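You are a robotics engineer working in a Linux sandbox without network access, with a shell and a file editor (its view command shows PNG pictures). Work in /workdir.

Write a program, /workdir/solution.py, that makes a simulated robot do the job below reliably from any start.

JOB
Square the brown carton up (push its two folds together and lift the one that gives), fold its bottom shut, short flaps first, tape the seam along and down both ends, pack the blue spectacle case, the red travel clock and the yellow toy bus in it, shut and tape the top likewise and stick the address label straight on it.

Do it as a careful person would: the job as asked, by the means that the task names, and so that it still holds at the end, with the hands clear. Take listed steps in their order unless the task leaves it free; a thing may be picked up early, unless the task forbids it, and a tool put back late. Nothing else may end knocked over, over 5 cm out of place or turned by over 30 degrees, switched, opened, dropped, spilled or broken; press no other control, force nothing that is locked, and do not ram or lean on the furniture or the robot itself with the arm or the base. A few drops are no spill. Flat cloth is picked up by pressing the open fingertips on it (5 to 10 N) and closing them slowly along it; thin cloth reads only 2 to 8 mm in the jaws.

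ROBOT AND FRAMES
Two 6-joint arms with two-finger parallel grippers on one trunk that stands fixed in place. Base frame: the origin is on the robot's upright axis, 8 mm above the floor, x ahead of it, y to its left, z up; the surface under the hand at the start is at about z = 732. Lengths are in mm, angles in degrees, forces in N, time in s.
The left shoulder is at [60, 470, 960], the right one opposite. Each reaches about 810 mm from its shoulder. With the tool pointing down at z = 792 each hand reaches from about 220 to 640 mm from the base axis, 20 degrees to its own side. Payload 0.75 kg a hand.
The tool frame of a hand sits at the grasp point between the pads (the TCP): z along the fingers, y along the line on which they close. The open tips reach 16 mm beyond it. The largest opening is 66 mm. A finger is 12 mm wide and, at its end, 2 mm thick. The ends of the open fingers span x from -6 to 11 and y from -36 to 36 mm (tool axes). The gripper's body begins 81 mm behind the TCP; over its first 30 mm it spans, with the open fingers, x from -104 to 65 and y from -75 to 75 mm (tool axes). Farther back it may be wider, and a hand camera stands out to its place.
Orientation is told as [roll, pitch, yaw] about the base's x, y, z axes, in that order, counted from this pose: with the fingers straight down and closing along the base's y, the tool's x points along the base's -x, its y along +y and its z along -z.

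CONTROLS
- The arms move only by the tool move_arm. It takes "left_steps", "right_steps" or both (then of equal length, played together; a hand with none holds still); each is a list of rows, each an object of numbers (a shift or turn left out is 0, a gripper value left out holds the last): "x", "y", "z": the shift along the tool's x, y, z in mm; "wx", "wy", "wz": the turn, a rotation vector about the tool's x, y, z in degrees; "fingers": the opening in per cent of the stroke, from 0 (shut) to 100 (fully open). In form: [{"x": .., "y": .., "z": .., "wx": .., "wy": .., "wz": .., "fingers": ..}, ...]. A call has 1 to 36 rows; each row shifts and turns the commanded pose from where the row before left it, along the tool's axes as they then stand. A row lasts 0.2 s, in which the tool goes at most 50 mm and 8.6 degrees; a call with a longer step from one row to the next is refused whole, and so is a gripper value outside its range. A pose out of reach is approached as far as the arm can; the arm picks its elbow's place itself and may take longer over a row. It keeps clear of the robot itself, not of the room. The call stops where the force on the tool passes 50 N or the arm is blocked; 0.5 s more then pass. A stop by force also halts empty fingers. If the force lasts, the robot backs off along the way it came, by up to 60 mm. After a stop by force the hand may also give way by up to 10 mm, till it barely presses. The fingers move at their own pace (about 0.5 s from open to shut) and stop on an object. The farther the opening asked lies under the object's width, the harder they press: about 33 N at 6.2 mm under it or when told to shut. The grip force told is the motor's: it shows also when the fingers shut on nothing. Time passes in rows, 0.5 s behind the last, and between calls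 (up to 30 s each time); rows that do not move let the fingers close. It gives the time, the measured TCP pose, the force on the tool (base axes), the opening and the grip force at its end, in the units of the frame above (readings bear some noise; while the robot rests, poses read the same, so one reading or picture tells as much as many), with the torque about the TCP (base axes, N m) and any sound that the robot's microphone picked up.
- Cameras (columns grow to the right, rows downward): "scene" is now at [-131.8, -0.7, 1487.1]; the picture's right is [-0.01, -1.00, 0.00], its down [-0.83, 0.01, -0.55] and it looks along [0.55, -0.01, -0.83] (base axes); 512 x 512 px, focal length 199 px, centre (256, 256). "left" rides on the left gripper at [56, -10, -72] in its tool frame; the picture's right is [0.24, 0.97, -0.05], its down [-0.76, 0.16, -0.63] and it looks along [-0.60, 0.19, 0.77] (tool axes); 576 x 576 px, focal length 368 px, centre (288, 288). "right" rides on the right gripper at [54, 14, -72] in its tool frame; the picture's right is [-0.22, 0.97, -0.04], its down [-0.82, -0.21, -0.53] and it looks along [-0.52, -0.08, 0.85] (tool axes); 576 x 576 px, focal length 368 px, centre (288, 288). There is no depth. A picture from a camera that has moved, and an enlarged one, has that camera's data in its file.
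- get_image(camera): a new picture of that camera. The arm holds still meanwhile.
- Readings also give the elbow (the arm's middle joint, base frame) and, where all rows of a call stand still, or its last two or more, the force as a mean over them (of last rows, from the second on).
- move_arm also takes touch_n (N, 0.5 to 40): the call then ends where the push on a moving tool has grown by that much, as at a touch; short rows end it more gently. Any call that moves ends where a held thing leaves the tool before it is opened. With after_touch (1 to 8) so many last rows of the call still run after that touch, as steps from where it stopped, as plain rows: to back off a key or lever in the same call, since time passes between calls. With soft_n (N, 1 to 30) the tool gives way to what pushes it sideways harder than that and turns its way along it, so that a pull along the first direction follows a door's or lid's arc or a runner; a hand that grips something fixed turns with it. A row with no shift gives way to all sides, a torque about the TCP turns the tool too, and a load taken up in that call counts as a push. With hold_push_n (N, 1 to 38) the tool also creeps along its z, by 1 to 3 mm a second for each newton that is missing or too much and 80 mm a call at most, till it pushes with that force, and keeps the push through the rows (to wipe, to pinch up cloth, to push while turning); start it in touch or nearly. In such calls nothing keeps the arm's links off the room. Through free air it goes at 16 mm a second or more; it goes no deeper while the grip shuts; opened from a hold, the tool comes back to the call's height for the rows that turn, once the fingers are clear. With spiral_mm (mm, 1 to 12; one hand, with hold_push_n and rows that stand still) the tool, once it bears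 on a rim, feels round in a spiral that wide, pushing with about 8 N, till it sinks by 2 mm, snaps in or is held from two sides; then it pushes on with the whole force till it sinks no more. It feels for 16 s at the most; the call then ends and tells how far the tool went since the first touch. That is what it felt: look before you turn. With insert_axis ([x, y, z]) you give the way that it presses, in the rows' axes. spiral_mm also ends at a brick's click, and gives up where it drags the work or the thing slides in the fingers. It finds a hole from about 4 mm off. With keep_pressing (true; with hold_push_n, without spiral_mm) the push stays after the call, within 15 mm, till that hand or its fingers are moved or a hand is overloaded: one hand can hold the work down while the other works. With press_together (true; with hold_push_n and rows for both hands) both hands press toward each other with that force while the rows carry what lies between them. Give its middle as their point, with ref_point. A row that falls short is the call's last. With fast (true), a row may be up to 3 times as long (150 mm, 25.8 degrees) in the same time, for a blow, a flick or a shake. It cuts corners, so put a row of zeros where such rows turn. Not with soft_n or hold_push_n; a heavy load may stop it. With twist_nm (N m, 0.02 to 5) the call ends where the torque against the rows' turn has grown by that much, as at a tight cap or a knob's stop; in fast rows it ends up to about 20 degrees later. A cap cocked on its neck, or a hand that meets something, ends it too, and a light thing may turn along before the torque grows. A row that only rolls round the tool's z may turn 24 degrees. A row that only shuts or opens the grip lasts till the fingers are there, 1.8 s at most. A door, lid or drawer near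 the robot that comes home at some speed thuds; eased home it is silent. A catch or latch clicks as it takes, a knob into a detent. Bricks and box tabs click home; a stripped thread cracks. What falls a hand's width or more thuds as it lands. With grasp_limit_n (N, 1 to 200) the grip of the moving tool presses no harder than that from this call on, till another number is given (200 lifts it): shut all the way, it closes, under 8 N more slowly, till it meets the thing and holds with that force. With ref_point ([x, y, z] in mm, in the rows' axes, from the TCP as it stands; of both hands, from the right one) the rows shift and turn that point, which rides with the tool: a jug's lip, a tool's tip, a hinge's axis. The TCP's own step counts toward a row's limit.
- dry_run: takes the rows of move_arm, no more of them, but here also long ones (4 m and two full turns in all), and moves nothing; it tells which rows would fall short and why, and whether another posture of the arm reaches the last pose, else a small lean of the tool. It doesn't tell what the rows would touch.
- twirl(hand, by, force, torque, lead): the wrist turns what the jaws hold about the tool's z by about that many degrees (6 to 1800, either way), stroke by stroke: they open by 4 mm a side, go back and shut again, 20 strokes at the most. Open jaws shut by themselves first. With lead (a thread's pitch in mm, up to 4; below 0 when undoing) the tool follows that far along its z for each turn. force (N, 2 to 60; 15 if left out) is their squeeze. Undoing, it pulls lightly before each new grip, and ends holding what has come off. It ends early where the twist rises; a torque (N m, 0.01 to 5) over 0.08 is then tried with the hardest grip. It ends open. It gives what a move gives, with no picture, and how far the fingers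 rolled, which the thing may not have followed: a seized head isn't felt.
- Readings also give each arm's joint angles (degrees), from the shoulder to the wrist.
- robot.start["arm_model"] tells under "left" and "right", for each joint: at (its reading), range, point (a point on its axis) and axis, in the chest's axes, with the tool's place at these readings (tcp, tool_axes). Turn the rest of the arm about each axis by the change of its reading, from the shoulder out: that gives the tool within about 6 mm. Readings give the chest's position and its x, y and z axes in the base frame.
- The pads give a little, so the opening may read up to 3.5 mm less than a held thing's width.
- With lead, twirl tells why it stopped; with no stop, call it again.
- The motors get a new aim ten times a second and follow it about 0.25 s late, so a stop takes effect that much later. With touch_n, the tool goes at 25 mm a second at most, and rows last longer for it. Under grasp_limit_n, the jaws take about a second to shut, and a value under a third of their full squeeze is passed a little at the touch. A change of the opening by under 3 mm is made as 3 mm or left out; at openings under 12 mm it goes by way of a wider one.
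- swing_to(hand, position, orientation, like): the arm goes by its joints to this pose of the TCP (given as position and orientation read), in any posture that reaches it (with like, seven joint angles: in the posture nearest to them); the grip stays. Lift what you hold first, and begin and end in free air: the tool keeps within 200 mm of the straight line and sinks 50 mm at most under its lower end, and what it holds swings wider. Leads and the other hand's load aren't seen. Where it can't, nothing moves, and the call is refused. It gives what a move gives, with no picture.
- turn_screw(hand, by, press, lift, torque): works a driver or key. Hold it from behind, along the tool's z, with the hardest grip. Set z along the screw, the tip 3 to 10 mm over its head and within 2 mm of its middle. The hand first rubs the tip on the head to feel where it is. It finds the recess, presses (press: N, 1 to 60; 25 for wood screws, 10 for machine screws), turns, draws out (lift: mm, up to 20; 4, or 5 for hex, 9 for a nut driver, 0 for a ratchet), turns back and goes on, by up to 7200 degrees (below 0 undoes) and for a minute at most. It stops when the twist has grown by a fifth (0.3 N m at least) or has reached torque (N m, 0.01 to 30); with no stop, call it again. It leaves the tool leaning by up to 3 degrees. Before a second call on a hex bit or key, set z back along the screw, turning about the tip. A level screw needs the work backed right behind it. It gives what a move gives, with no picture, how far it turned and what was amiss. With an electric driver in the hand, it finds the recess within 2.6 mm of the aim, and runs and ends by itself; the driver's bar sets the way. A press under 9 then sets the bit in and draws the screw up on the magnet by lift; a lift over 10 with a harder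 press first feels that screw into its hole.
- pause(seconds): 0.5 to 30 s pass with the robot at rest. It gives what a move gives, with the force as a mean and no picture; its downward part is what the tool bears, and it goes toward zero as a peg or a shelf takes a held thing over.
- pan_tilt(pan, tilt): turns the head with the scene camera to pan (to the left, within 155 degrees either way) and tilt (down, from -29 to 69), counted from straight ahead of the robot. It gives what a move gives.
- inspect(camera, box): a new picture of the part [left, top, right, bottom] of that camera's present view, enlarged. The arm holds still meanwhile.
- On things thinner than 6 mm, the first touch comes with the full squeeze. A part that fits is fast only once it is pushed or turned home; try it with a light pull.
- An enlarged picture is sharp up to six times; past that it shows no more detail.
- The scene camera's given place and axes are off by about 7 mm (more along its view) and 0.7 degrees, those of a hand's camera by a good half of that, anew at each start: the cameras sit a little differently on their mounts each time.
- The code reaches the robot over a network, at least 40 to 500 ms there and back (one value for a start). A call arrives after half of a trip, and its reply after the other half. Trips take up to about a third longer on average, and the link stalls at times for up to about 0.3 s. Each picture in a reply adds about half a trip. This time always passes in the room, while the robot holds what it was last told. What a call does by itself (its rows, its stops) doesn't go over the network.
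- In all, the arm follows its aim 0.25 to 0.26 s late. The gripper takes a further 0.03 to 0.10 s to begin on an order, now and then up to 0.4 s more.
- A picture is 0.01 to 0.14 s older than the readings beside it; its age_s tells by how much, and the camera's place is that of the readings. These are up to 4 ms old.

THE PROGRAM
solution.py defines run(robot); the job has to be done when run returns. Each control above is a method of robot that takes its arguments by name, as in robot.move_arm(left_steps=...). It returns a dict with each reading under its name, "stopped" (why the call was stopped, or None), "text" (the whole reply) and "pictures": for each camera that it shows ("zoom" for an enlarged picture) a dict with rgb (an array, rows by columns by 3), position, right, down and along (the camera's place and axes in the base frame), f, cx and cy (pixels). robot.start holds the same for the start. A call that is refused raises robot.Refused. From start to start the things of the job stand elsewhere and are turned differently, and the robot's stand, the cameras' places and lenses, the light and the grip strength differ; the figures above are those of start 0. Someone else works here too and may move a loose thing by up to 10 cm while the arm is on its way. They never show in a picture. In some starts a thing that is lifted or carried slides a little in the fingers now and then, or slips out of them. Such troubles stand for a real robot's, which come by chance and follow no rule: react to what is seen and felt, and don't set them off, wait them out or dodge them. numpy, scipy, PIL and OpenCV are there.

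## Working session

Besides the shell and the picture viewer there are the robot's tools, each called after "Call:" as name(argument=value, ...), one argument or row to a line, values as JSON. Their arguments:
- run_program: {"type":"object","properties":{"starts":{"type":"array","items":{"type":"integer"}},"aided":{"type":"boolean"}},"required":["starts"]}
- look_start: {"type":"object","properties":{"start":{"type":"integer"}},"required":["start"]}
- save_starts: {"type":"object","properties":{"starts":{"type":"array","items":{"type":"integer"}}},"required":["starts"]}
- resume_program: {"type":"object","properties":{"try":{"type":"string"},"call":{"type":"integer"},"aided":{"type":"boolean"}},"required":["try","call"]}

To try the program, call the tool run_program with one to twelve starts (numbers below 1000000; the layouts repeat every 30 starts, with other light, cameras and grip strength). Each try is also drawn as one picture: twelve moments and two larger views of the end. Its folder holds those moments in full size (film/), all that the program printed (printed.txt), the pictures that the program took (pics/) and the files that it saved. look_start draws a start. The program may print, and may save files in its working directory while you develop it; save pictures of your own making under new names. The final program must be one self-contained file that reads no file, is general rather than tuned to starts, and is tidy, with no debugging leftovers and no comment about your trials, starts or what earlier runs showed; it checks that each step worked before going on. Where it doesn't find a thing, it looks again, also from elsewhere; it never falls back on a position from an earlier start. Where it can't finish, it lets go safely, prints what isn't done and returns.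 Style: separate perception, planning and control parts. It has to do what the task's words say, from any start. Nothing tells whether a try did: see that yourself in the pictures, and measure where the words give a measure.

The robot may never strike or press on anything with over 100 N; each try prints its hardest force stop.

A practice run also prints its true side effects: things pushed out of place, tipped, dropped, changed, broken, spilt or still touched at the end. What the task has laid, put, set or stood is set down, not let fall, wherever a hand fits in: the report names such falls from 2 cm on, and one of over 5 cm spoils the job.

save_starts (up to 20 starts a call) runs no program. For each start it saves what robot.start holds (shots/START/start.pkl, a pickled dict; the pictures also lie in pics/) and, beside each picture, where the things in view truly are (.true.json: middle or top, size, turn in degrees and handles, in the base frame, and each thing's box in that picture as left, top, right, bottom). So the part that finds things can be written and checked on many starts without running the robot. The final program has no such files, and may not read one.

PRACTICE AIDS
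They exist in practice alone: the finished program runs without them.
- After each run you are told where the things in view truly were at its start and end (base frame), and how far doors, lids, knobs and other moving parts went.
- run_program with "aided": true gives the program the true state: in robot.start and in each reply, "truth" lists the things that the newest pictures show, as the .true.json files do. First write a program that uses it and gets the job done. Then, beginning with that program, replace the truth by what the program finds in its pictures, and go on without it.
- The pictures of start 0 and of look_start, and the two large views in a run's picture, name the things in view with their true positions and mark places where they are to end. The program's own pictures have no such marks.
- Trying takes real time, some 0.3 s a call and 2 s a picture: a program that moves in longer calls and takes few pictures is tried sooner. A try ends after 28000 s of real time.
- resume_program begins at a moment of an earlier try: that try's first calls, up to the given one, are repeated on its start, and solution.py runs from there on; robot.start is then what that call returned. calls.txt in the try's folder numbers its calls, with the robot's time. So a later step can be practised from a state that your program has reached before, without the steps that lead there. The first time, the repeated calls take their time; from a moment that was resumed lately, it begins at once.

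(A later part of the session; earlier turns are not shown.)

Call:
run_program(
  starts=[242,243,244,245,246,247,248,249,250,255,257,291],
)

```text
start 242: the program ran to its end; ended at 1308 s after 505 calls; force stops 0; side effects: none; picture: runs/151_start242/film.png
truly, at the start (base frame, mm): brown carton middle [417.0, -183.0, 732.0], turned -78.0 degrees; blue spectacle case middle [318.0, 267.0, 749.0], turned 62.0 degrees; brown carton inside top [374.0, -192.0, 804.0], turned -78.0 degrees; red travel clock middle [546.0, 268.0, 744.0], turned 137.0 degrees; yellow toy bus middle [423.0, 77.0, 749.0], turned -21.0 degrees; address label middle [584.0, 51.0, 806.0], turned -57.0 degrees; brown carton left bottom flap middle [329.0, -166.0, 739.0], turned to 0.0 degrees (shut 90.0, open 0.0); brown carton front bottom flap middle [333.0, -201.0, 732.0], turned to 0.0 degrees (shut 90.0, open 0.0); brown carton left wall middle [410.0, -149.0, 739.0], turned to 2.0 degrees (shut 90.0, open 0.0); brown carton left top flap middle [491.0, -131.0, 739.0], turned to 0.0 degrees (shut 90.0, open 0.0); brown carton front top flap middle [502.0, -165.0, 732.0], turned to 0.0 degrees (shut 90.0, open 0.0); brown carton back bottom flap middle [362.0, -338.0, 741.0], turned to 0.0 degrees (shut 90.0, open 0.0); brown carton back wall middle [446.0, -320.0, 741.0], turned to 178.0 degrees (shut 90.0, open 0.0); label feeder middle [606.0, 65.0, 768.0], turned -57.0 degrees; brown carton back top flap middle [531.0, -302.0, 741.0], turned to 0.0 degrees (shut 90.0, open 0.0)
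truly, at the end (base frame, mm): brown carton middle [448.0, -74.0, 783.0], turned -42.0 degrees; blue spectacle case middle [439.0, -130.0, 757.0], turned -42.0 degrees; brown carton inside top [400.0, -128.0, 738.0], turned -42.0 degrees; red travel clock middle [404.0, -142.0, 789.0], turned 47.0 degrees; yellow toy bus middle [386.0, -163.0, 754.0], turned -42.0 degrees; address label middle [416.0, -112.0, 836.0], turned -132.0 degrees
truly, parts that move: brown carton left bottom flap turns from 90 (shut) to 0 (open) degrees: 0 at the start, 0 to 160.4 on the way, 89.7 at the end; brown carton front bottom flap turns from 90 (shut) to 0 (open) degrees: 0 at the start, 0 to 90.3 on the way, 90 at the end; brown carton left wall turns from 90 (shut) to 0 (open) degrees: 2 at the start, 2 to 135 on the way, 87.8 at the end; brown carton left top flap turns from 90 (shut) to 0 (open) degrees: 0 at the start, 0 to 165.4 on the way, 91.6 at the end; brown carton front top flap turns from 90 (shut) to 0 (open) degrees: 0 at the start, -72.8 to 90.4 on the way, 89.4 at the end; brown carton back bottom flap turns from 90 (shut) to 0 (open) degrees: 0 at the start, -11.5 to 90.4 on the way, 90 at the end; brown carton back wall turns from 90 (shut) to 0 (open) degrees: 178 at the start, 45 to 178 on the way, 92.2 at the end; brown carton back top flap turns from 90 (shut) to 0 (open) degrees: 0 at the start, -69.7 to 90.4 on the way, 89.4 at the end
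The parcel is packed, taped and labelled.

start 243: the program ran to its end; ended at 1587 s after 597 calls; force stops 0; side effects: none; picture: runs/151_start243/film.png
truly, at the start (base frame, mm): brown carton middle [365.0, -286.0, 739.0], turned -88.0 degrees; blue spectacle case middle [415.0, 109.0, 754.0], turned -143.0 degrees; brown carton inside top [321.0, -287.0, 811.0], turned -88.0 degrees; red travel clock middle [542.0, 88.0, 750.0], turned -95.0 degrees; yellow toy bus middle [378.0, -53.0, 759.0], turned 178.0 degrees; address label middle [586.0, -107.0, 812.0], turned -79.0 degrees; brown carton back wall middle [370.0, -425.0, 748.0], turned to 178.0 degrees (shut 90.0, open 0.0); brown carton back top flap middle [457.0, -422.0, 748.0], turned to 0.0 degrees (shut 90.0, open 0.0); brown carton back bottom flap middle [284.0, -429.0, 748.0], turned to 0.0 degrees (shut 90.0, open 0.0); brown carton front top flap middle [452.0, -283.0, 739.0], turned to 0.0 degrees (shut 90.0, open 0.0); brown carton left wall middle [364.0, -251.0, 745.0], turned to 2.0 degrees (shut 90.0, open 0.0); brown carton left top flap middle [447.0, -248.0, 745.0], turned to 0.0 degrees (shut 90.0, open 0.0); brown carton front bottom flap middle [279.0, -289.0, 739.0], turned to 0.0 degrees (shut 90.0, open 0.0); brown carton left bottom flap middle [282.0, -253.0, 745.0], turned to 0.0 degrees (shut 90.0, open 0.0); parcel leaflet middle [726.0, -440.0, 870.0], turned -102.0 degrees; red tape gun middle [347.0, -689.0, 766.0], turned 48.0 degrees
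truly, at the end (base frame, mm): brown carton middle [403.0, -98.0, 790.0], turned -38.0 degrees; blue spectacle case middle [399.0, -152.0, 761.0], turned -39.0 degrees; brown carton inside top [359.0, -155.0, 745.0], turned -38.0 degrees; red travel clock middle [366.0, -135.0, 790.0], turned -118.0 degrees; yellow toy bus middle [345.0, -185.0, 764.0], turned -35.0 degrees; address label middle [367.0, -140.0, 842.0], turned -129.0 degrees; red tape gun middle [349.0, -687.0, 766.0], turned 44.0 degrees
truly, parts that move: brown carton back wall turns from 90 (shut) to 0 (open) degrees: 178 at the start, 45 to 178 on the way, 92.8 at the end; brown carton back top flap turns from 90 (shut) to 0 (open) degrees: 0 at the start, -66.3 to 90.3 on the way, 90.2 at the end; brown carton back bottom flap turns from 90 (shut) to 0 (open) degrees: 0 at the start, -16.2 to 90.5 on the way, 90 at the end; brown carton front top flap turns from 90 (shut) to 0 (open) degrees: 0 at the start, -73.4 to 90.4 on the way, 90.3 at the end; brown carton left wall turns from 90 (shut) to 0 (open) degrees: 2 at the start, 2 to 135 on the way, 87.2 at the end; brown carton left top flap turns from 90 (shut) to 0 (open) degrees: 0 at the start, 0 to 172 on the way, 92.8 at the end; brown carton front bottom flap turns from 90 (shut) to 0 (open) degrees: 0 at the start, 0 to 90.5 on the way, 90 at the end; brown carton left bottom flap turns from 90 (shut) to 0 (open) degrees: 0 at the start, 0 to 167 on the way, 89.7 at the end
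The parcel is packed, taped and labelled.

start 244: the program ran to its end; ended at 1718 s after 689 calls; force stops 0; side effects: none; picture: runs/151_start244/film.png
truly, at the start (base frame, mm): blue spectacle case middle [367.0, 374.0, 760.0], turned -109.0 degrees; brown carton inside top [400.0, 7.0, 816.0], turned -138.0 degrees; red travel clock middle [483.0, 356.0, 756.0], turned -135.0 degrees; yellow toy bus middle [307.0, 162.0, 764.0], turned 124.0 degrees; address label middle [456.0, 172.0, 818.0], turned -75.0 degrees; brown carton front bottom flap middle [372.0, 38.0, 744.0], turned to 0.0 degrees (shut 90.0, open 0.0); brown carton back bottom flap middle [267.0, -55.0, 753.0], turned to 0.0 degrees (shut 90.0, open 0.0); brown carton left bottom flap middle [401.0, 59.0, 750.0], turned to 0.0 degrees (shut 90.0, open 0.0); brown carton back wall middle [324.0, -119.0, 753.0], turned to 178.0 degrees (shut 90.0, open 0.0); brown carton left wall middle [455.0, -3.0, 750.0], turned to 2.0 degrees (shut 90.0, open 0.0); label feeder middle [481.0, 179.0, 780.0], turned -75.0 degrees; brown carton front top flap middle [486.0, -91.0, 744.0], turned to 0.0 degrees (shut 90.0, open 0.0); brown carton back top flap middle [382.0, -184.0, 753.0], turned to 0.0 degrees (shut 90.0, open 0.0); brown carton left top flap middle [510.0, -65.0, 750.0], turned to 0.0 degrees (shut 90.0, open 0.0); red tape gun middle [406.0, -407.0, 771.0], turned 53.0 degrees
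truly, at the end (base frame, mm): brown carton middle [428.0, -48.0, 795.0], turned -38.0 degrees; blue spectacle case middle [417.0, -91.0, 767.0], turned -36.0 degrees; red travel clock middle [404.0, -87.0, 799.0], turned -93.0 degrees; address label middle [393.0, -87.0, 847.0], turned -128.0 degrees; red tape gun middle [410.0, -407.0, 771.0], turned 50.0 degrees; label feeder middle [470.0, 184.0, 780.0], turned -84.0 degrees
truly, parts that move: brown carton front bottom flap turns from 90 (shut) to 0 (open) degrees: 0 at the start, -0.7 to 90.4 on the way, 90 at the end; brown carton back bottom flap turns from 90 (shut) to 0 (open) degrees: 0 at the start, -17.3 to 90.4 on the way, 90 at the end; brown carton left bottom flap turns from 90 (shut) to 0 (open) degrees: 0 at the start, 0 to 163.4 on the way, 89.7 at the end; brown carton back wall turns from 90 (shut) to 0 (open) degrees: 178 at the start, 45 to 178 on the way, 89.8 at the end; brown carton left wall turns from 90 (shut) to 0 (open) degrees: 2 at the start, 2 to 135 on the way, 90.2 at the end; brown carton front top flap turns from 90 (shut) to 0 (open) degrees: 0 at the start, -77.6 to 90.4 on the way, 90.3 at the end; brown carton back top flap turns from 90 (shut) to 0 (open) degrees: 0 at the start, -68.1 to 90.3 on the way, 90.2 at the end; brown carton left top flap turns from 90 (shut) to 0 (open) degrees: 0 at the start, 0 to 111.1 on the way, 89.9 at the end
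Once more, since the long flaps do not stay in.
Once more, since the long flaps do not stay in.
The parcel is packed, taped and labelled.

start 245: the program ran to its end; ended at 1505 s after 492 calls; force stops 0; side effects: none; picture: runs/151_start245/film.png
truly, at the start (base frame, mm): brown carton middle [360.0, -204.0, 747.0], turned -89.0 degrees; blue spectacle case middle [367.0, 181.0, 764.0], turned -167.0 degrees; brown carton inside top [315.0, -205.0, 819.0], turned -89.0 degrees; red travel clock middle [522.0, 252.0, 758.0], turned -119.0 degrees; yellow toy bus middle [310.0, -5.0, 764.0], turned 15.0 degrees; address label middle [515.0, -9.0, 821.0], turned -69.0 degrees; brown carton left wall middle [359.0, -169.0, 754.0], turned to 2.0 degrees (shut 90.0, open 0.0); brown carton left bottom flap middle [277.0, -170.0, 754.0], turned to 0.0 degrees (shut 90.0, open 0.0); brown carton left top flap middle [442.0, -168.0, 754.0], turned to 0.0 degrees (shut 90.0, open 0.0); brown carton front bottom flap middle [273.0, -205.0, 747.0], turned to 0.0 degrees (shut 90.0, open 0.0); brown carton front top flap middle [446.0, -203.0, 747.0], turned to 0.0 degrees (shut 90.0, open 0.0); brown carton back wall middle [362.0, -344.0, 756.0], turned to 178.0 degrees (shut 90.0, open 0.0); brown carton back bottom flap middle [275.0, -345.0, 756.0], turned to 0.0 degrees (shut 90.0, open 0.0); brown carton back top flap middle [448.0, -343.0, 756.0], turned to 0.0 degrees (shut 90.0, open 0.0); label feeder middle [540.0, 0.0, 783.0], turned -69.0 degrees; parcel leaflet middle [719.0, -318.0, 878.0], turned -85.0 degrees
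truly, at the end (base frame, mm): brown carton middle [430.0, -104.0, 798.0], turned -46.0 degrees; blue spectacle case middle [414.0, -157.0, 772.0], turned 136.0 degrees; brown carton inside top [378.0, -154.0, 754.0], turned -46.0 degrees; red travel clock middle [394.0, -174.0, 803.0], turned 132.0 degrees; yellow toy bus middle [350.0, -185.0, 768.0], turned 136.0 degrees; address label middle [391.0, -135.0, 851.0], turned -136.0 degrees; red tape gun middle [445.0, -569.0, 775.0], turned -26.0 degrees
truly, parts that move: brown carton left wall turns from 90 (shut) to 0 (open) degrees: 2 at the start, 2 to 135 on the way, 88.2 at the end; brown carton left bottom flap turns from 90 (shut) to 0 (open) degrees: 0 at the start, 0 to 164.4 on the way, 89.7 at the end; brown carton left top flap turns from 90 (shut) to 0 (open) degrees: 0 at the start, 0 to 166.9 on the way, 90.5 at the end; brown carton front bottom flap turns from 90 (shut) to 0 (open) degrees: 0 at the start, 0 to 90.3 on the way, 90 at the end; brown carton front top flap turns from 90 (shut) to 0 (open) degrees: 0 at the start, -81.2 to 90.4 on the way, 90.2 at the end; brown carton back wall turns from 90 (shut) to 0 (open) degrees: 178 at the start, 45 to 178 on the way, 91.8 at the end; brown carton back bottom flap turns from 90 (shut) to 0 (open) degrees: 0 at the start, -16.9 to 90.4 on the way, 90 at the end; brown carton back top flap turns from 90 (shut) to 0 (open) degrees: 0 at the start, -70.8 to 90.4 on the way, 90.2 at the end
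The parcel is packed, taped and labelled.

start 246: the program ran to its end; ended at 1524 s after 566 calls; force stops 0; side effects: none; picture: runs/151_start246/film.png
truly, at the start (base frame, mm): brown carton middle [453.0, -69.0, 736.0], turned -77.0 degrees; blue spectacle case middle [570.0, 219.0, 751.0], turned 59.0 degrees; brown carton inside top [409.0, -79.0, 807.0], turned -77.0 degrees; red travel clock middle [398.0, 332.0, 747.0], turned -32.0 degrees; yellow toy bus middle [454.0, 198.0, 753.0], turned -152.0 degrees; address label middle [596.0, 51.0, 809.0], turned -87.0 degrees; brown carton left bottom flap middle [364.0, -53.0, 742.0], turned to 0.0 degrees (shut 90.0, open 0.0); brown carton front bottom flap middle [368.0, -88.0, 736.0], turned to 0.0 degrees (shut 90.0, open 0.0); brown carton back bottom flap middle [399.0, -225.0, 744.0], turned to 0.0 degrees (shut 90.0, open 0.0); brown carton left wall middle [445.0, -35.0, 742.0], turned to 2.0 degrees (shut 90.0, open 0.0); brown carton back wall middle [483.0, -206.0, 744.0], turned to 178.0 degrees (shut 90.0, open 0.0); brown carton left top flap middle [525.0, -17.0, 742.0], turned to 0.0 degrees (shut 90.0, open 0.0); brown carton front top flap middle [537.0, -50.0, 736.0], turned to 0.0 degrees (shut 90.0, open 0.0); brown carton back top flap middle [568.0, -187.0, 744.0], turned to 0.0 degrees (shut 90.0, open 0.0); label feeder middle [622.0, 53.0, 771.0], turned -87.0 degrees
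truly, at the end (base frame, mm): brown carton middle [457.0, -68.0, 786.0], turned -44.0 degrees; blue spectacle case middle [449.0, -112.0, 759.0], turned -45.0 degrees; red travel clock middle [420.0, -131.0, 791.0], turned -134.0 degrees; yellow toy bus middle [395.0, -148.0, 758.0], turned -45.0 degrees; address label middle [417.0, -110.0, 839.0], turned -135.0 degrees
truly, parts that move: brown carton left bottom flap turns from 90 (shut) to 0 (open) degrees: 0 at the start, 0 to 164.1 on the way, 89.7 at the end; brown carton front bottom flap turns from 90 (shut) to 0 (open) degrees: 0 at the start, 0 to 90.3 on the way, 90 at the end; brown carton back bottom flap turns from 90 (shut) to 0 (open) degrees: 0 at the start, -15.8 to 90.4 on the way, 90 at the end; brown carton left wall turns from 90 (shut) to 0 (open) degrees: 2 at the start, 2 to 135 on the way, 87.3 at the end; brown carton back wall turns from 90 (shut) to 0 (open) degrees: 178 at the start, 45 to 178 on the way, 92.7 at the end; brown carton left top flap turns from 90 (shut) to 0 (open) degrees: 0 at the start, 0 to 172 on the way, 94.9 at the end; brown carton front top flap turns from 90 (shut) to 0 (open) degrees: 0 at the start, -75.9 to 90.4 on the way, 90.2 at the end; brown carton back top flap turns from 90 (shut) to 0 (open) degrees: 0 at the start, -64.6 to 90.3 on the way, 90.1 at the end
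Once more, since the tape gun droops too far.
Once more, since the carton was not seen where it had been.
Once more, since the right hand has missed or lost what it was to hold.
The parcel is packed, taped and labelled.

start 247: the program ran to its end; ended at 1556 s after 570 calls; force stops 0; side effects: wj carton back top is still touched; picture: runs/151_start247/film.png
truly, at the start (base frame, mm): blue spectacle case middle [340.0, 236.0, 757.0], turned -102.0 degrees; brown carton inside top [406.0, -141.0, 814.0], turned -83.0 degrees; red travel clock middle [529.0, 280.0, 753.0], turned 81.0 degrees; yellow toy bus middle [321.0, 82.0, 761.0], turned -157.0 degrees; address label middle [573.0, 134.0, 815.0], turned -91.0 degrees; brown carton back wall middle [468.0, -274.0, 751.0], turned to 178.0 degrees (shut 90.0, open 0.0); brown carton back bottom flap middle [383.0, -285.0, 751.0], turned to 0.0 degrees (shut 90.0, open 0.0); brown carton front bottom flap middle [364.0, -146.0, 742.0], turned to 0.0 degrees (shut 90.0, open 0.0); brown carton back top flap middle [554.0, -263.0, 751.0], turned to 0.0 degrees (shut 90.0, open 0.0); brown carton left wall middle [445.0, -100.0, 748.0], turned to 2.0 degrees (shut 90.0, open 0.0); brown carton left bottom flap middle [364.0, -111.0, 748.0], turned to 0.0 degrees (shut 90.0, open 0.0); brown carton front top flap middle [536.0, -124.0, 742.0], turned to 0.0 degrees (shut 90.0, open 0.0); brown carton left top flap middle [527.0, -90.0, 748.0], turned to 0.0 degrees (shut 90.0, open 0.0); red tape gun middle [609.0, -423.0, 769.0], turned 6.0 degrees
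truly, at the end (base frame, mm): brown carton middle [351.0, -153.0, 797.0], turned -69.0 degrees; blue spectacle case middle [322.0, -189.0, 765.0], turned 104.0 degrees; red travel clock middle [278.0, -182.0, 795.0], turned 19.0 degrees; yellow toy bus middle [258.0, -194.0, 760.0], turned 112.0 degrees; address label middle [573.0, 134.0, 815.0], turned -91.0 degrees; brown carton right top flap middle [305.0, -253.0, 856.0], turned to 58.4 degrees (shut 90.0, open 0.0); brown carton back top flap middle [195.0, -216.0, 862.0], turned to -28.5 degrees (shut 90.0, open 0.0); brown carton right wall middle [323.0, -280.0, 791.0], turned to 88.8 degrees (shut 90.0, open 0.0)
truly, parts that move: brown carton back wall turns from 90 (shut) to 0 (open) degrees: 178 at the start, 45 to 178 on the way, 91.2 at the end; brown carton back bottom flap turns from 90 (shut) to 0 (open) degrees: 0 at the start, -13.7 to 90.4 on the way, 90 at the end; brown carton front bottom flap turns from 90 (shut) to 0 (open) degrees: 0 at the start, -1.4 to 90.3 on the way, 90 at the end; brown carton back top flap turns from 90 (shut) to 0 (open) degrees: 0 at the start, -67.5 to 13.2 on the way, -28.5 at the end; brown carton left wall turns from 90 (shut) to 0 (open) degrees: 2 at the start, 2 to 135 on the way, 88.8 at the end; brown carton left bottom flap turns from 90 (shut) to 0 (open) degrees: 0 at the start, 0 to 160.6 on the way, 89.7 at the end; brown carton front top flap turns from 90 (shut) to 0 (open) degrees: 0 at the start, -78.1 to 7.3 on the way, -5.4 at the end; brown carton left top flap turns from 90 (shut) to 0 (open) degrees: 0 at the start, 0 to 168.5 on the way, 96.1 at the end
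Once more, since a short flap did not go in.
Once more, since the tape has gaps.
Once more, since the tape gun was not at its place.
Once more, since a short flap did not go in.
Once more, since the long flaps jam.
Stopped, since the carton is not to be seen in the shape that it should have. Not done: folding the top shut; taping the top; sticking the address label on.

start 248: the program ran to its end; ended at 1346 s after 469 calls; force stops 0; side effects: none; picture: runs/151_start248/film.png
truly, at the start (base frame, mm): brown carton middle [437.0, -151.0, 735.0], turned -91.0 degrees; blue spectacle case middle [570.0, 256.0, 751.0], turned 130.0 degrees; brown carton inside top [393.0, -150.0, 807.0], turned -91.0 degrees; red travel clock middle [433.0, 32.0, 746.0], turned 152.0 degrees; yellow toy bus middle [473.0, 128.0, 752.0], turned 114.0 degrees; address label middle [580.0, 29.0, 808.0], turned -97.0 degrees; brown carton left bottom flap middle [356.0, -114.0, 741.0], turned to 0.0 degrees (shut 90.0, open 0.0); brown carton front bottom flap middle [351.0, -149.0, 735.0], turned to 0.0 degrees (shut 90.0, open 0.0); brown carton left wall middle [438.0, -116.0, 741.0], turned to 2.0 degrees (shut 90.0, open 0.0); brown carton back bottom flap middle [348.0, -289.0, 744.0], turned to 0.0 degrees (shut 90.0, open 0.0); brown carton back wall middle [434.0, -291.0, 744.0], turned to 178.0 degrees (shut 90.0, open 0.0); brown carton left top flap middle [520.0, -118.0, 741.0], turned to 0.0 degrees (shut 90.0, open 0.0); brown carton front top flap middle [523.0, -153.0, 735.0], turned to 0.0 degrees (shut 90.0, open 0.0); brown carton back top flap middle [520.0, -293.0, 744.0], turned to 0.0 degrees (shut 90.0, open 0.0); label feeder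 middle [606.0, 26.0, 771.0], turned -97.0 degrees
truly, at the end (base frame, mm): brown carton middle [460.0, -23.0, 786.0], turned -43.0 degrees; blue spectacle case middle [450.0, -82.0, 758.0], turned 137.0 degrees; red travel clock middle [410.0, -82.0, 789.0], turned 135.0 degrees; yellow toy bus middle [395.0, -111.0, 757.0], turned 135.0 degrees; address label middle [420.0, -64.0, 838.0], turned -134.0 degrees; red tape gun middle [474.0, -648.0, 762.0], turned -52.0 degrees
truly, parts that move: brown carton left bottom flap turns from 90 (shut) to 0 (open) degrees: 0 at the start, 0 to 160.8 on the way, 89.7 at the end; brown carton front bottom flap turns from 90 (shut) to 0 (open) degrees: 0 at the start, 0 to 90.3 on the way, 90 at the end; brown carton left wall turns from 90 (shut) to 0 (open) degrees: 2 at the start, 2 to 135 on the way, 88.3 at the end; brown carton back bottom flap turns from 90 (shut) to 0 (open) degrees: 0 at the start, -17.1 to 90.4 on the way, 90 at the end; brown carton back wall turns from 90 (shut) to 0 (open) degrees: 178 at the start, 45 to 178 on the way, 91.7 at the end; brown carton left top flap turns from 90 (shut) to 0 (open) degrees: 0 at the start, 0 to 166.4 on the way, 90.5 at the end; brown carton front top flap turns from 90 (shut) to 0 (open) degrees: 0 at the start, -76.3 to 90.4 on the way, 90.3 at the end; brown carton back top flap turns from 90 (shut) to 0 (open) degrees: 0 at the start, -69.8 to 90.4 on the way, 90.2 at the end
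The parcel is packed, taped and labelled.

start 249: the program ran to its end; ended at 1526 s after 566 calls; force stops 0; side effects: none; picture: runs/151_start249/film.png
truly, at the start (base frame, mm): blue spectacle case middle [614.0, 78.0, 766.0], turned -123.0 degrees; brown carton inside top [293.0, -297.0, 821.0], turned -81.0 degrees; red travel clock middle [352.0, -25.0, 761.0], turned -89.0 degrees; yellow toy bus middle [421.0, -69.0, 768.0], turned -115.0 degrees; address label middle [549.0, -136.0, 823.0], turned -74.0 degrees; brown carton back wall middle [360.0, -427.0, 758.0], turned to 178.0 degrees (shut 90.0, open 0.0); brown carton back bottom flap middle [275.0, -442.0, 758.0], turned to 0.0 degrees (shut 90.0, open 0.0); brown carton left wall middle [332.0, -255.0, 756.0], turned to 2.0 degrees (shut 90.0, open 0.0); brown carton back top flap middle [445.0, -413.0, 758.0], turned to 0.0 degrees (shut 90.0, open 0.0); brown carton left bottom flap middle [250.0, -268.0, 756.0], turned to 0.0 degrees (shut 90.0, open 0.0); brown carton left top flap middle [413.0, -241.0, 756.0], turned to 0.0 degrees (shut 90.0, open 0.0); brown carton front bottom flap middle [252.0, -303.0, 749.0], turned to 0.0 degrees (shut 90.0, open 0.0); brown carton front top flap middle [423.0, -275.0, 749.0], turned to 0.0 degrees (shut 90.0, open 0.0); label feeder middle [574.0, -129.0, 785.0], turned -74.0 degrees; red tape gun middle [309.0, -702.0, 777.0], turned 48.0 degrees; parcel leaflet middle [696.0, -523.0, 880.0], turned -108.0 degrees
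truly, at the end (base frame, mm): brown carton middle [381.0, -179.0, 800.0], turned -44.0 degrees; blue spectacle case middle [372.0, -234.0, 773.0], turned 137.0 degrees; red travel clock middle [346.0, -253.0, 807.0], turned 136.0 degrees; yellow toy bus middle [320.0, -273.0, 773.0], turned -42.0 degrees; address label middle [341.0, -215.0, 853.0], turned -135.0 degrees; red tape gun middle [318.0, -707.0, 777.0], turned 45.0 degrees; brown carton back top flap middle [309.0, -260.0, 851.0], turned to 90.1 degrees (shut 90.0, open 0.0); brown carton right top flap middle [383.0, -283.0, 847.0], turned to 89.9 degrees (shut 90.0, open 0.0); brown carton back wall middle [285.0, -286.0, 800.0], turned to 92.0 degrees (shut 90.0, open 0.0); brown carton right wall middle [410.0, -307.0, 800.0], turned to 88.0 degrees (shut 90.0, open 0.0); brown carton front top flap middle [356.0, -205.0, 851.0], turned to 90.2 degrees (shut 90.0, open 0.0); brown carton left top flap middle [282.0, -182.0, 845.0], turned to 92.5 degrees (shut 90.0, open 0.0)
truly, parts that move: brown carton back wall turns from 90 (shut) to 0 (open) degrees: 178 at the start, 45 to 178 on the way, 92 at the end; brown carton back bottom flap turns from 90 (shut) to 0 (open) degrees: 0 at the start, -13.2 to 90.4 on the way, 90 at the end; brown carton left wall turns from 90 (shut) to 0 (open) degrees: 2 at the start, 2 to 135 on the way, 88 at the end; brown carton back top flap turns from 90 (shut) to 0 (open) degrees: 0 at the start, -69.7 to 90.3 on the way, 90.1 at the end; brown carton left bottom flap turns from 90 (shut) to 0 (open) degrees: 0 at the start, 0 to 161.4 on the way, 89.7 at the end; brown carton left top flap turns from 90 (shut) to 0 (open) degrees: 0 at the start, 0 to 167.9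 on the way, 92.5 at the end; brown carton front bottom flap turns from 90 (shut) to 0 (open) degrees: 0 at the start, 0 to 90.3 on the way, 90 at the end; brown carton front top flap turns from 90 (shut) to 0 (open) degrees: 0 at the start, -74 to 90.3 on the way, 90.2 at the end
Once more, since the spectacle case had to be pulled nearer.
Once more, since the right hand has missed or lost what it was to hold.
The parcel is packed, taped and labelled.

start 250: the program ran to its end; ended at 1425 s after 541 calls; force stops 0; side effects: none; picture: runs/151_start250/film.png
truly, at the start (base frame, mm): blue spectacle case middle [388.0, 142.0, 763.0], turned 30.0 degrees; brown carton inside top [359.0, -156.0, 819.0], turned -109.0 degrees; red travel clock middle [526.0, 251.0, 760.0], turned 143.0 degrees; yellow toy bus middle [367.0, 29.0, 766.0], turned 27.0 degrees; address label middle [551.0, 71.0, 821.0], turned -95.0 degrees; label feeder middle [577.0, 69.0, 783.0], turned -95.0 degrees; brown carton left bottom flap middle [335.0, -110.0, 754.0], turned to 0.0 degrees (shut 90.0, open 0.0); brown carton front bottom flap middle [320.0, -142.0, 748.0], turned to 0.0 degrees (shut 90.0, open 0.0); brown carton left wall middle [413.0, -137.0, 754.0], turned to 2.0 degrees (shut 90.0, open 0.0); brown carton back bottom flap middle [275.0, -275.0, 756.0], turned to 0.0 degrees (shut 90.0, open 0.0); brown carton back wall middle [357.0, -303.0, 756.0], turned to 178.0 degrees (shut 90.0, open 0.0); brown carton left top flap middle [491.0, -163.0, 754.0], turned to 0.0 degrees (shut 90.0, open 0.0); brown carton front top flap middle [483.0, -198.0, 748.0], turned to 0.0 degrees (shut 90.0, open 0.0); brown carton back top flap middle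 [439.0, -330.0, 756.0], turned to 0.0 degrees (shut 90.0, open 0.0)
truly, at the end (base frame, mm): brown carton middle [454.0, -42.0, 798.0], turned -48.0 degrees; blue spectacle case middle [443.0, -86.0, 770.0], turned 127.0 degrees; red travel clock middle [407.0, -102.0, 804.0], turned 129.0 degrees; yellow toy bus middle [386.0, -123.0, 771.0], turned 131.0 degrees; address label middle [417.0, -78.0, 851.0], turned -139.0 degrees; red tape gun middle [473.0, -531.0, 775.0], turned -3.0 degrees
truly, parts that move: brown carton left bottom flap turns from 90 (shut) to 0 (open) degrees: 0 at the start, 0 to 159 on the way, 89.7 at the end; brown carton front bottom flap turns from 90 (shut) to 0 (open) degrees: 0 at the start, 0 to 90.4 on the way, 90 at the end; brown carton left wall turns from 90 (shut) to 0 (open) degrees: 2 at the start, 2 to 135 on the way, 88.2 at the end; brown carton back bottom flap turns from 90 (shut) to 0 (open) degrees: 0 at the start, -18.6 to 90.3 on the way, 90 at the end; brown carton back wall turns from 90 (shut) to 0 (open) degrees: 178 at the start, 45 to 178 on the way, 91.8 at the end; brown carton left top flap turns from 90 (shut) to 0 (open) degrees: 0 at the start, 0 to 165.3 on the way, 89.8 at the end; brown carton front top flap turns from 90 (shut) to 0 (open) degrees: 0 at the start, -77.5 to 90.3 on the way, 89.4 at the end; brown carton back top flap turns from 90 (shut) to 0 (open) degrees: 0 at the start, -68.2 to 90.3 on the way, 90.1 at the end
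Once more, since the long flaps do not stay in.
Once more, since the long flaps do not stay in.
Once more, since the spectacle case is not where it was.
The parcel is packed, taped and labelled.

start 255: the program ran to its end; ended at 1310 s after 443 calls; force stops 0; side effects: wj carton back top is still touched; picture: runs/151_start255/film.png
truly, at the start (base frame, mm): blue spectacle case middle [322.0, -76.0, 764.0], turned -120.0 degrees; brown carton inside top [233.0, -404.0, 820.0], turned -111.0 degrees; red travel clock middle [584.0, 41.0, 761.0], turned -32.0 degrees; yellow toy bus middle [463.0, -9.0, 766.0], turned 85.0 degrees; address label middle [534.0, -173.0, 822.0], turned -110.0 degrees; brown carton left top flap middle [364.0, -416.0, 755.0], turned to 0.0 degrees (shut 90.0, open 0.0); brown carton left wall middle [287.0, -387.0, 755.0], turned to 2.0 degrees (shut 90.0, open 0.0); label feeder middle [559.0, -182.0, 784.0], turned -110.0 degrees; brown carton front top flap middle [356.0, -451.0, 748.0], turned to 0.0 degrees (shut 90.0, open 0.0); brown carton left bottom flap middle [210.0, -358.0, 755.0], turned to 0.0 degrees (shut 90.0, open 0.0); brown carton back top flap middle [306.0, -581.0, 757.0], turned to 0.0 degrees (shut 90.0, open 0.0); brown carton back wall middle [225.0, -551.0, 757.0], turned to 178.0 degrees (shut 90.0, open 0.0); parcel leaflet middle [680.0, -509.0, 879.0], turned -102.0 degrees
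truly, at the end (base frame, mm): brown carton middle [348.0, -125.0, 898.0], turned -32.0 degrees; blue spectacle case middle [407.0, 175.0, 764.0], turned 164.0 degrees; brown carton inside top [349.0, -124.0, 813.0], turned -32.0 degrees; red travel clock middle [584.0, 41.0, 761.0], turned -32.0 degrees; yellow toy bus middle [384.0, 100.0, 766.0], turned 160.0 degrees; address label middle [534.0, -173.0, 822.0], turned -110.0 degrees; brown carton right top flap middle [384.0, -275.0, 878.0], turned to -0.1 degrees (shut 90.0, open 0.0); brown carton front top flap middle [308.0, -189.0, 941.0], turned to 1.2 degrees (shut 90.0, open 0.0); brown carton back top flap middle [275.0, -253.0, 818.0], turned to 1.3 degrees (shut 90.0, open 0.0); red tape gun middle [283.0, -762.0, 776.0], turned -48.0 degrees
truly, parts that move: brown carton left top flap turns from 90 (shut) to 0 (open) degrees: 0 at the start, -0.4 to 1.3 on the way, 1.3 at the end; brown carton left wall turns from 90 (shut) to 0 (open) degrees: 2 at the start, 2 to 135 on the way, 87.7 at the end; brown carton front top flap turns from 90 (shut) to 0 (open) degrees: 0 at the start, -0.4 to 1.4 on the way, 1.2 at the end; brown carton left bottom flap turns from 90 (shut) to 0 (open) degrees: 0 at the start, 0 to 162.3 on the way, 90.1 at the end; brown carton back top flap turns from 90 (shut) to 0 (open) degrees: 0 at the start, -2.1 to 2.4 on the way, 1.3 at the end; brown carton back wall turns from 90 (shut) to 0 (open) degrees: 178 at the start, 45 to 178 on the way, 92.3 at the end; brown carton front bottom flap turns from 90 (shut) to 0 (open) degrees: 0 at the start, 0 to 90.4 on the way, 90.3 at the end; brown carton back bottom flap turns from 90 (shut) to 0 (open) degrees: 0 at the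 start, -17.1 to 90.4 on the way, 90.2 at the end
Once more, since a short flap did not go in.
Once more, since the tape gun had to be laid ready.
Once more, since the tape gun was not at its place.
Once more, since the hands have missed or lost the carton.
Stopped, since the carton is not to be seen in the shape that it should have. Not done: turning it over; spreading its top flaps; packing the spectacle case, the toy bus and the travel clock; folding the top shut; taping the top; sticking the address label on.

start 257: the program ran to its end; ended at 1436 s after 505 calls; force stops 0; side effects: none; picture: runs/151_start257/film.png
truly, at the start (base frame, mm): brown carton middle [393.0, -90.0, 751.0], turned -99.0 degrees; blue spectacle case middle [341.0, 110.0, 768.0], turned -87.0 degrees; brown carton inside top [349.0, -83.0, 823.0], turned -99.0 degrees; red travel clock middle [490.0, 281.0, 763.0], turned -161.0 degrees; yellow toy bus middle [320.0, 335.0, 768.0], turned -118.0 degrees; address label middle [551.0, 56.0, 824.0], turned -58.0 degrees; brown carton left bottom flap middle [316.0, -43.0, 757.0], turned to 0.0 degrees (shut 90.0, open 0.0); brown carton left wall middle [398.0, -55.0, 757.0], turned to 2.0 degrees (shut 90.0, open 0.0); brown carton front bottom flap middle [307.0, -77.0, 751.0], turned to 0.0 degrees (shut 90.0, open 0.0); brown carton left top flap middle [479.0, -67.0, 757.0], turned to 0.0 degrees (shut 90.0, open 0.0); brown carton back bottom flap middle [287.0, -215.0, 760.0], turned to 0.0 degrees (shut 90.0, open 0.0); brown carton back wall middle [372.0, -228.0, 760.0], turned to 178.0 degrees (shut 90.0, open 0.0); brown carton front top flap middle [478.0, -103.0, 751.0], turned to 0.0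 degrees (shut 90.0, open 0.0); brown carton back top flap middle [457.0, -241.0, 760.0], turned to 0.0 degrees (shut 90.0, open 0.0); label feeder middle [573.0, 69.0, 787.0], turned -58.0 degrees
truly, at the end (base frame, mm): brown carton middle [443.0, -59.0, 802.0], turned -42.0 degrees; blue spectacle case middle [432.0, -110.0, 775.0], turned -43.0 degrees; red travel clock middle [397.0, -131.0, 806.0], turned 135.0 degrees; yellow toy bus middle [374.0, -144.0, 771.0], turned -40.0 degrees; address label middle [409.0, -95.0, 854.0], turned -132.0 degrees; red tape gun middle [424.0, -483.0, 778.0], turned 42.0 degrees
truly, parts that move: brown carton left bottom flap turns from 90 (shut) to 0 (open) degrees: 0 at the start, 0 to 162.1 on the way, 89.7 at the end; brown carton left wall turns from 90 (shut) to 0 (open) degrees: 2 at the start, 2 to 135 on the way, 88 at the end; brown carton front bottom flap turns from 90 (shut) to 0 (open) degrees: 0 at the start, 0 to 90.4 on the way, 90 at the end; brown carton left top flap turns from 90 (shut) to 0 (open) degrees: 0 at the start, 0 to 166.8 on the way, 92.5 at the end; brown carton back bottom flap turns from 90 (shut) to 0 (open) degrees: 0 at the start, -16.4 to 90.4 on the way, 90 at the end; brown carton back wall turns from 90 (shut) to 0 (open) degrees: 178 at the start, 45 to 178 on the way, 92 at the end; brown carton front top flap turns from 90 (shut) to 0 (open) degrees: 0 at the start, -77.8 to 90.4 on the way, 90.2 at the end; brown carton back top flap turns from 90 (shut) to 0 (open) degrees: 0 at the start, -65.6 to 90.3 on the way, 90.1 at the end
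Once more, since the right hand has missed or lost what it was to hold.
Once more, since the travel clock is not where it was.
The parcel is packed, taped and labelled.

start 291: the program ran to its end; ended at 1497 s after 573 calls; force stops 0; side effects: none; picture: runs/151_start291/film.png
truly, at the start (base frame, mm): brown carton middle [355.0, -214.0, 750.0], turned -102.0 degrees; blue spectacle case middle [334.0, 212.0, 767.0], turned 177.0 degrees; brown carton inside top [311.0, -204.0, 821.0], turned -102.0 degrees; red travel clock middle [407.0, 109.0, 762.0], turned 96.0 degrees; yellow toy bus middle [313.0, -32.0, 770.0], turned -117.0 degrees; address label middle [508.0, -74.0, 823.0], turned -108.0 degrees; label feeder middle [533.0, -81.0, 785.0], turned -108.0 degrees; brown carton left wall middle [362.0, -179.0, 756.0], turned to 2.0 degrees (shut 90.0, open 0.0); brown carton left bottom flap middle [282.0, -162.0, 756.0], turned to 0.0 degrees (shut 90.0, open 0.0); brown carton left top flap middle [443.0, -197.0, 756.0], turned to 0.0 degrees (shut 90.0, open 0.0); brown carton back wall middle [325.0, -350.0, 759.0], turned to 178.0 degrees (shut 90.0, open 0.0); brown carton front bottom flap middle [270.0, -195.0, 750.0], turned to 0.0 degrees (shut 90.0, open 0.0); brown carton front top flap middle [439.0, -232.0, 750.0], turned to 0.0 degrees (shut 90.0, open 0.0); brown carton back bottom flap middle [241.0, -332.0, 759.0], turned to 0.0 degrees (shut 90.0, open 0.0); brown carton back top flap middle [409.0, -369.0, 759.0], turned to 0.0 degrees (shut 90.0, open 0.0); parcel leaflet middle [585.0, -498.0, 881.0], turned -103.0 degrees
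truly, at the end (base frame, mm): brown carton middle [406.0, -72.0, 800.0], turned -49.0 degrees; blue spectacle case middle [393.0, -127.0, 774.0], turned 129.0 degrees; brown carton inside top [352.0, -119.0, 756.0], turned -49.0 degrees; red travel clock middle [368.0, -143.0, 810.0], turned 129.0 degrees; yellow toy bus middle [341.0, -158.0, 775.0], turned -50.0 degrees; address label middle [364.0, -107.0, 853.0], turned -141.0 degrees; red tape gun middle [269.0, -594.0, 777.0], turned 13.0 degrees; parcel leaflet middle [585.0, -498.0, 881.0], turned -103.0 degrees
truly, parts that move: brown carton left wall turns from 90 (shut) to 0 (open) degrees: 2 at the start, 2 to 135 on the way, 87.9 at the end; brown carton left bottom flap turns from 90 (shut) to 0 (open) degrees: 0 at the start, 0 to 162.1 on the way, 89.7 at the end; brown carton left top flap turns from 90 (shut) to 0 (open) degrees: 0 at the start, 0 to 165.8 on the way, 91.7 at the end; brown carton back wall turns from 90 (shut) to 0 (open) degrees: 178 at the start, 45 to 178 on the way, 92.1 at the end; brown carton front bottom flap turns from 90 (shut) to 0 (open) degrees: 0 at the start, 0 to 90.4 on the way, 90 at the end; brown carton front top flap turns from 90 (shut) to 0 (open) degrees: 0 at the start, -79.4 to 90.5 on the way, 90.2 at the end; brown carton back bottom flap turns from 90 (shut) to 0 (open) degrees: 0 at the start, -16.6 to 90.4 on the way, 90 at the end; brown carton back top flap turns from 90 (shut) to 0 (open) degrees: 0 at the start, -68.2 to 90.4 on the way, 90.2 at the end
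Once more, since the tape gun had to be laid ready.
Once more, since the tape gun was not at its place.
Once more, since the tape gun had to be laid ready.
Once more, since the tape gun was not at its place.
The parcel is packed, taped and labelled.
```

```bash
cd /workdir; ls runs/151_start247/pics | tail -12; ls runs/151_start255/pics | tail -12; tail -15 runs/151_start247/printed.txt; tail -15 runs/151_start255/printed.txt; tail -30 runs/151_start247/calls.txt | cut -c1-220
```

```text
619_zoom.json
619_zoom.png
620_zoom.json
620_zoom.png
623_scene.json
623_scene.png
624_zoom.json
624_zoom.png
625_zoom.json
625_zoom.png
628_scene.json
628_scene.png
489_zoom.json
489_zoom.png
490_zoom.json
490_zoom.png
493_scene.json
493_scene.png
494_zoom.json
494_zoom.png
495_zoom.json
495_zoom.png
498_scene.json
498_scene.png
Once more, since a short flap did not go in.
Once more, since the tape has gaps.
Once more, since the tape gun was not at its place.
Once more, since a short flap did not go in.
Once more, since the long flaps jam.
Stopped, since the carton is not to be seen in the shape that it should have. Not done: folding the top shut; taping the top; sticking the address label on.
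Once more, since a short flap did not go in.
Once more, since the tape gun had to be laid ready.
Once more, since the tape gun was not at its place.
Once more, since the hands have missed or lost the carton.
Stopped, since the carton is not to be seen in the shape that it should have. Not done: turning it over; spreading its top flaps; packing the spectacle case, the toy bus and the travel clock; folding the top shut; taping the top; sticking the address label on.
541 1456.4 s move_arm
542 1457.6 s move_arm
543 1458.7 s move_arm
544 1459.9 s move_arm
545 1460.8 s move_arm
546 1461.8 s move_arm
547 1462.7 s move_arm
548 1464.0 s move_arm
549 1465.7 s move_arm
550 1473.7 s move_arm
551 1476.5 s move_arm
552 1481.6 s move_arm
553 1487.9 s move_arm
554 1488.1 s inspect
555 1492.9 s inspect
556 1503.3 s inspect
557 1507.5 s inspect
558 1519.6 s pan_tilt
559 1520.8 s pause
560 1521.0 s get_image
561 1521.3 s inspect
562 1525.5 s inspect
563 1537.4 s pan_tilt
564 1538.6 s pause
565 1538.8 s get_image
566 1539.1 s inspect
567 1543.4 s inspect
568 1554.7 s pan_tilt
569 1555.9 s pause
570 1556.1 s get_image
```

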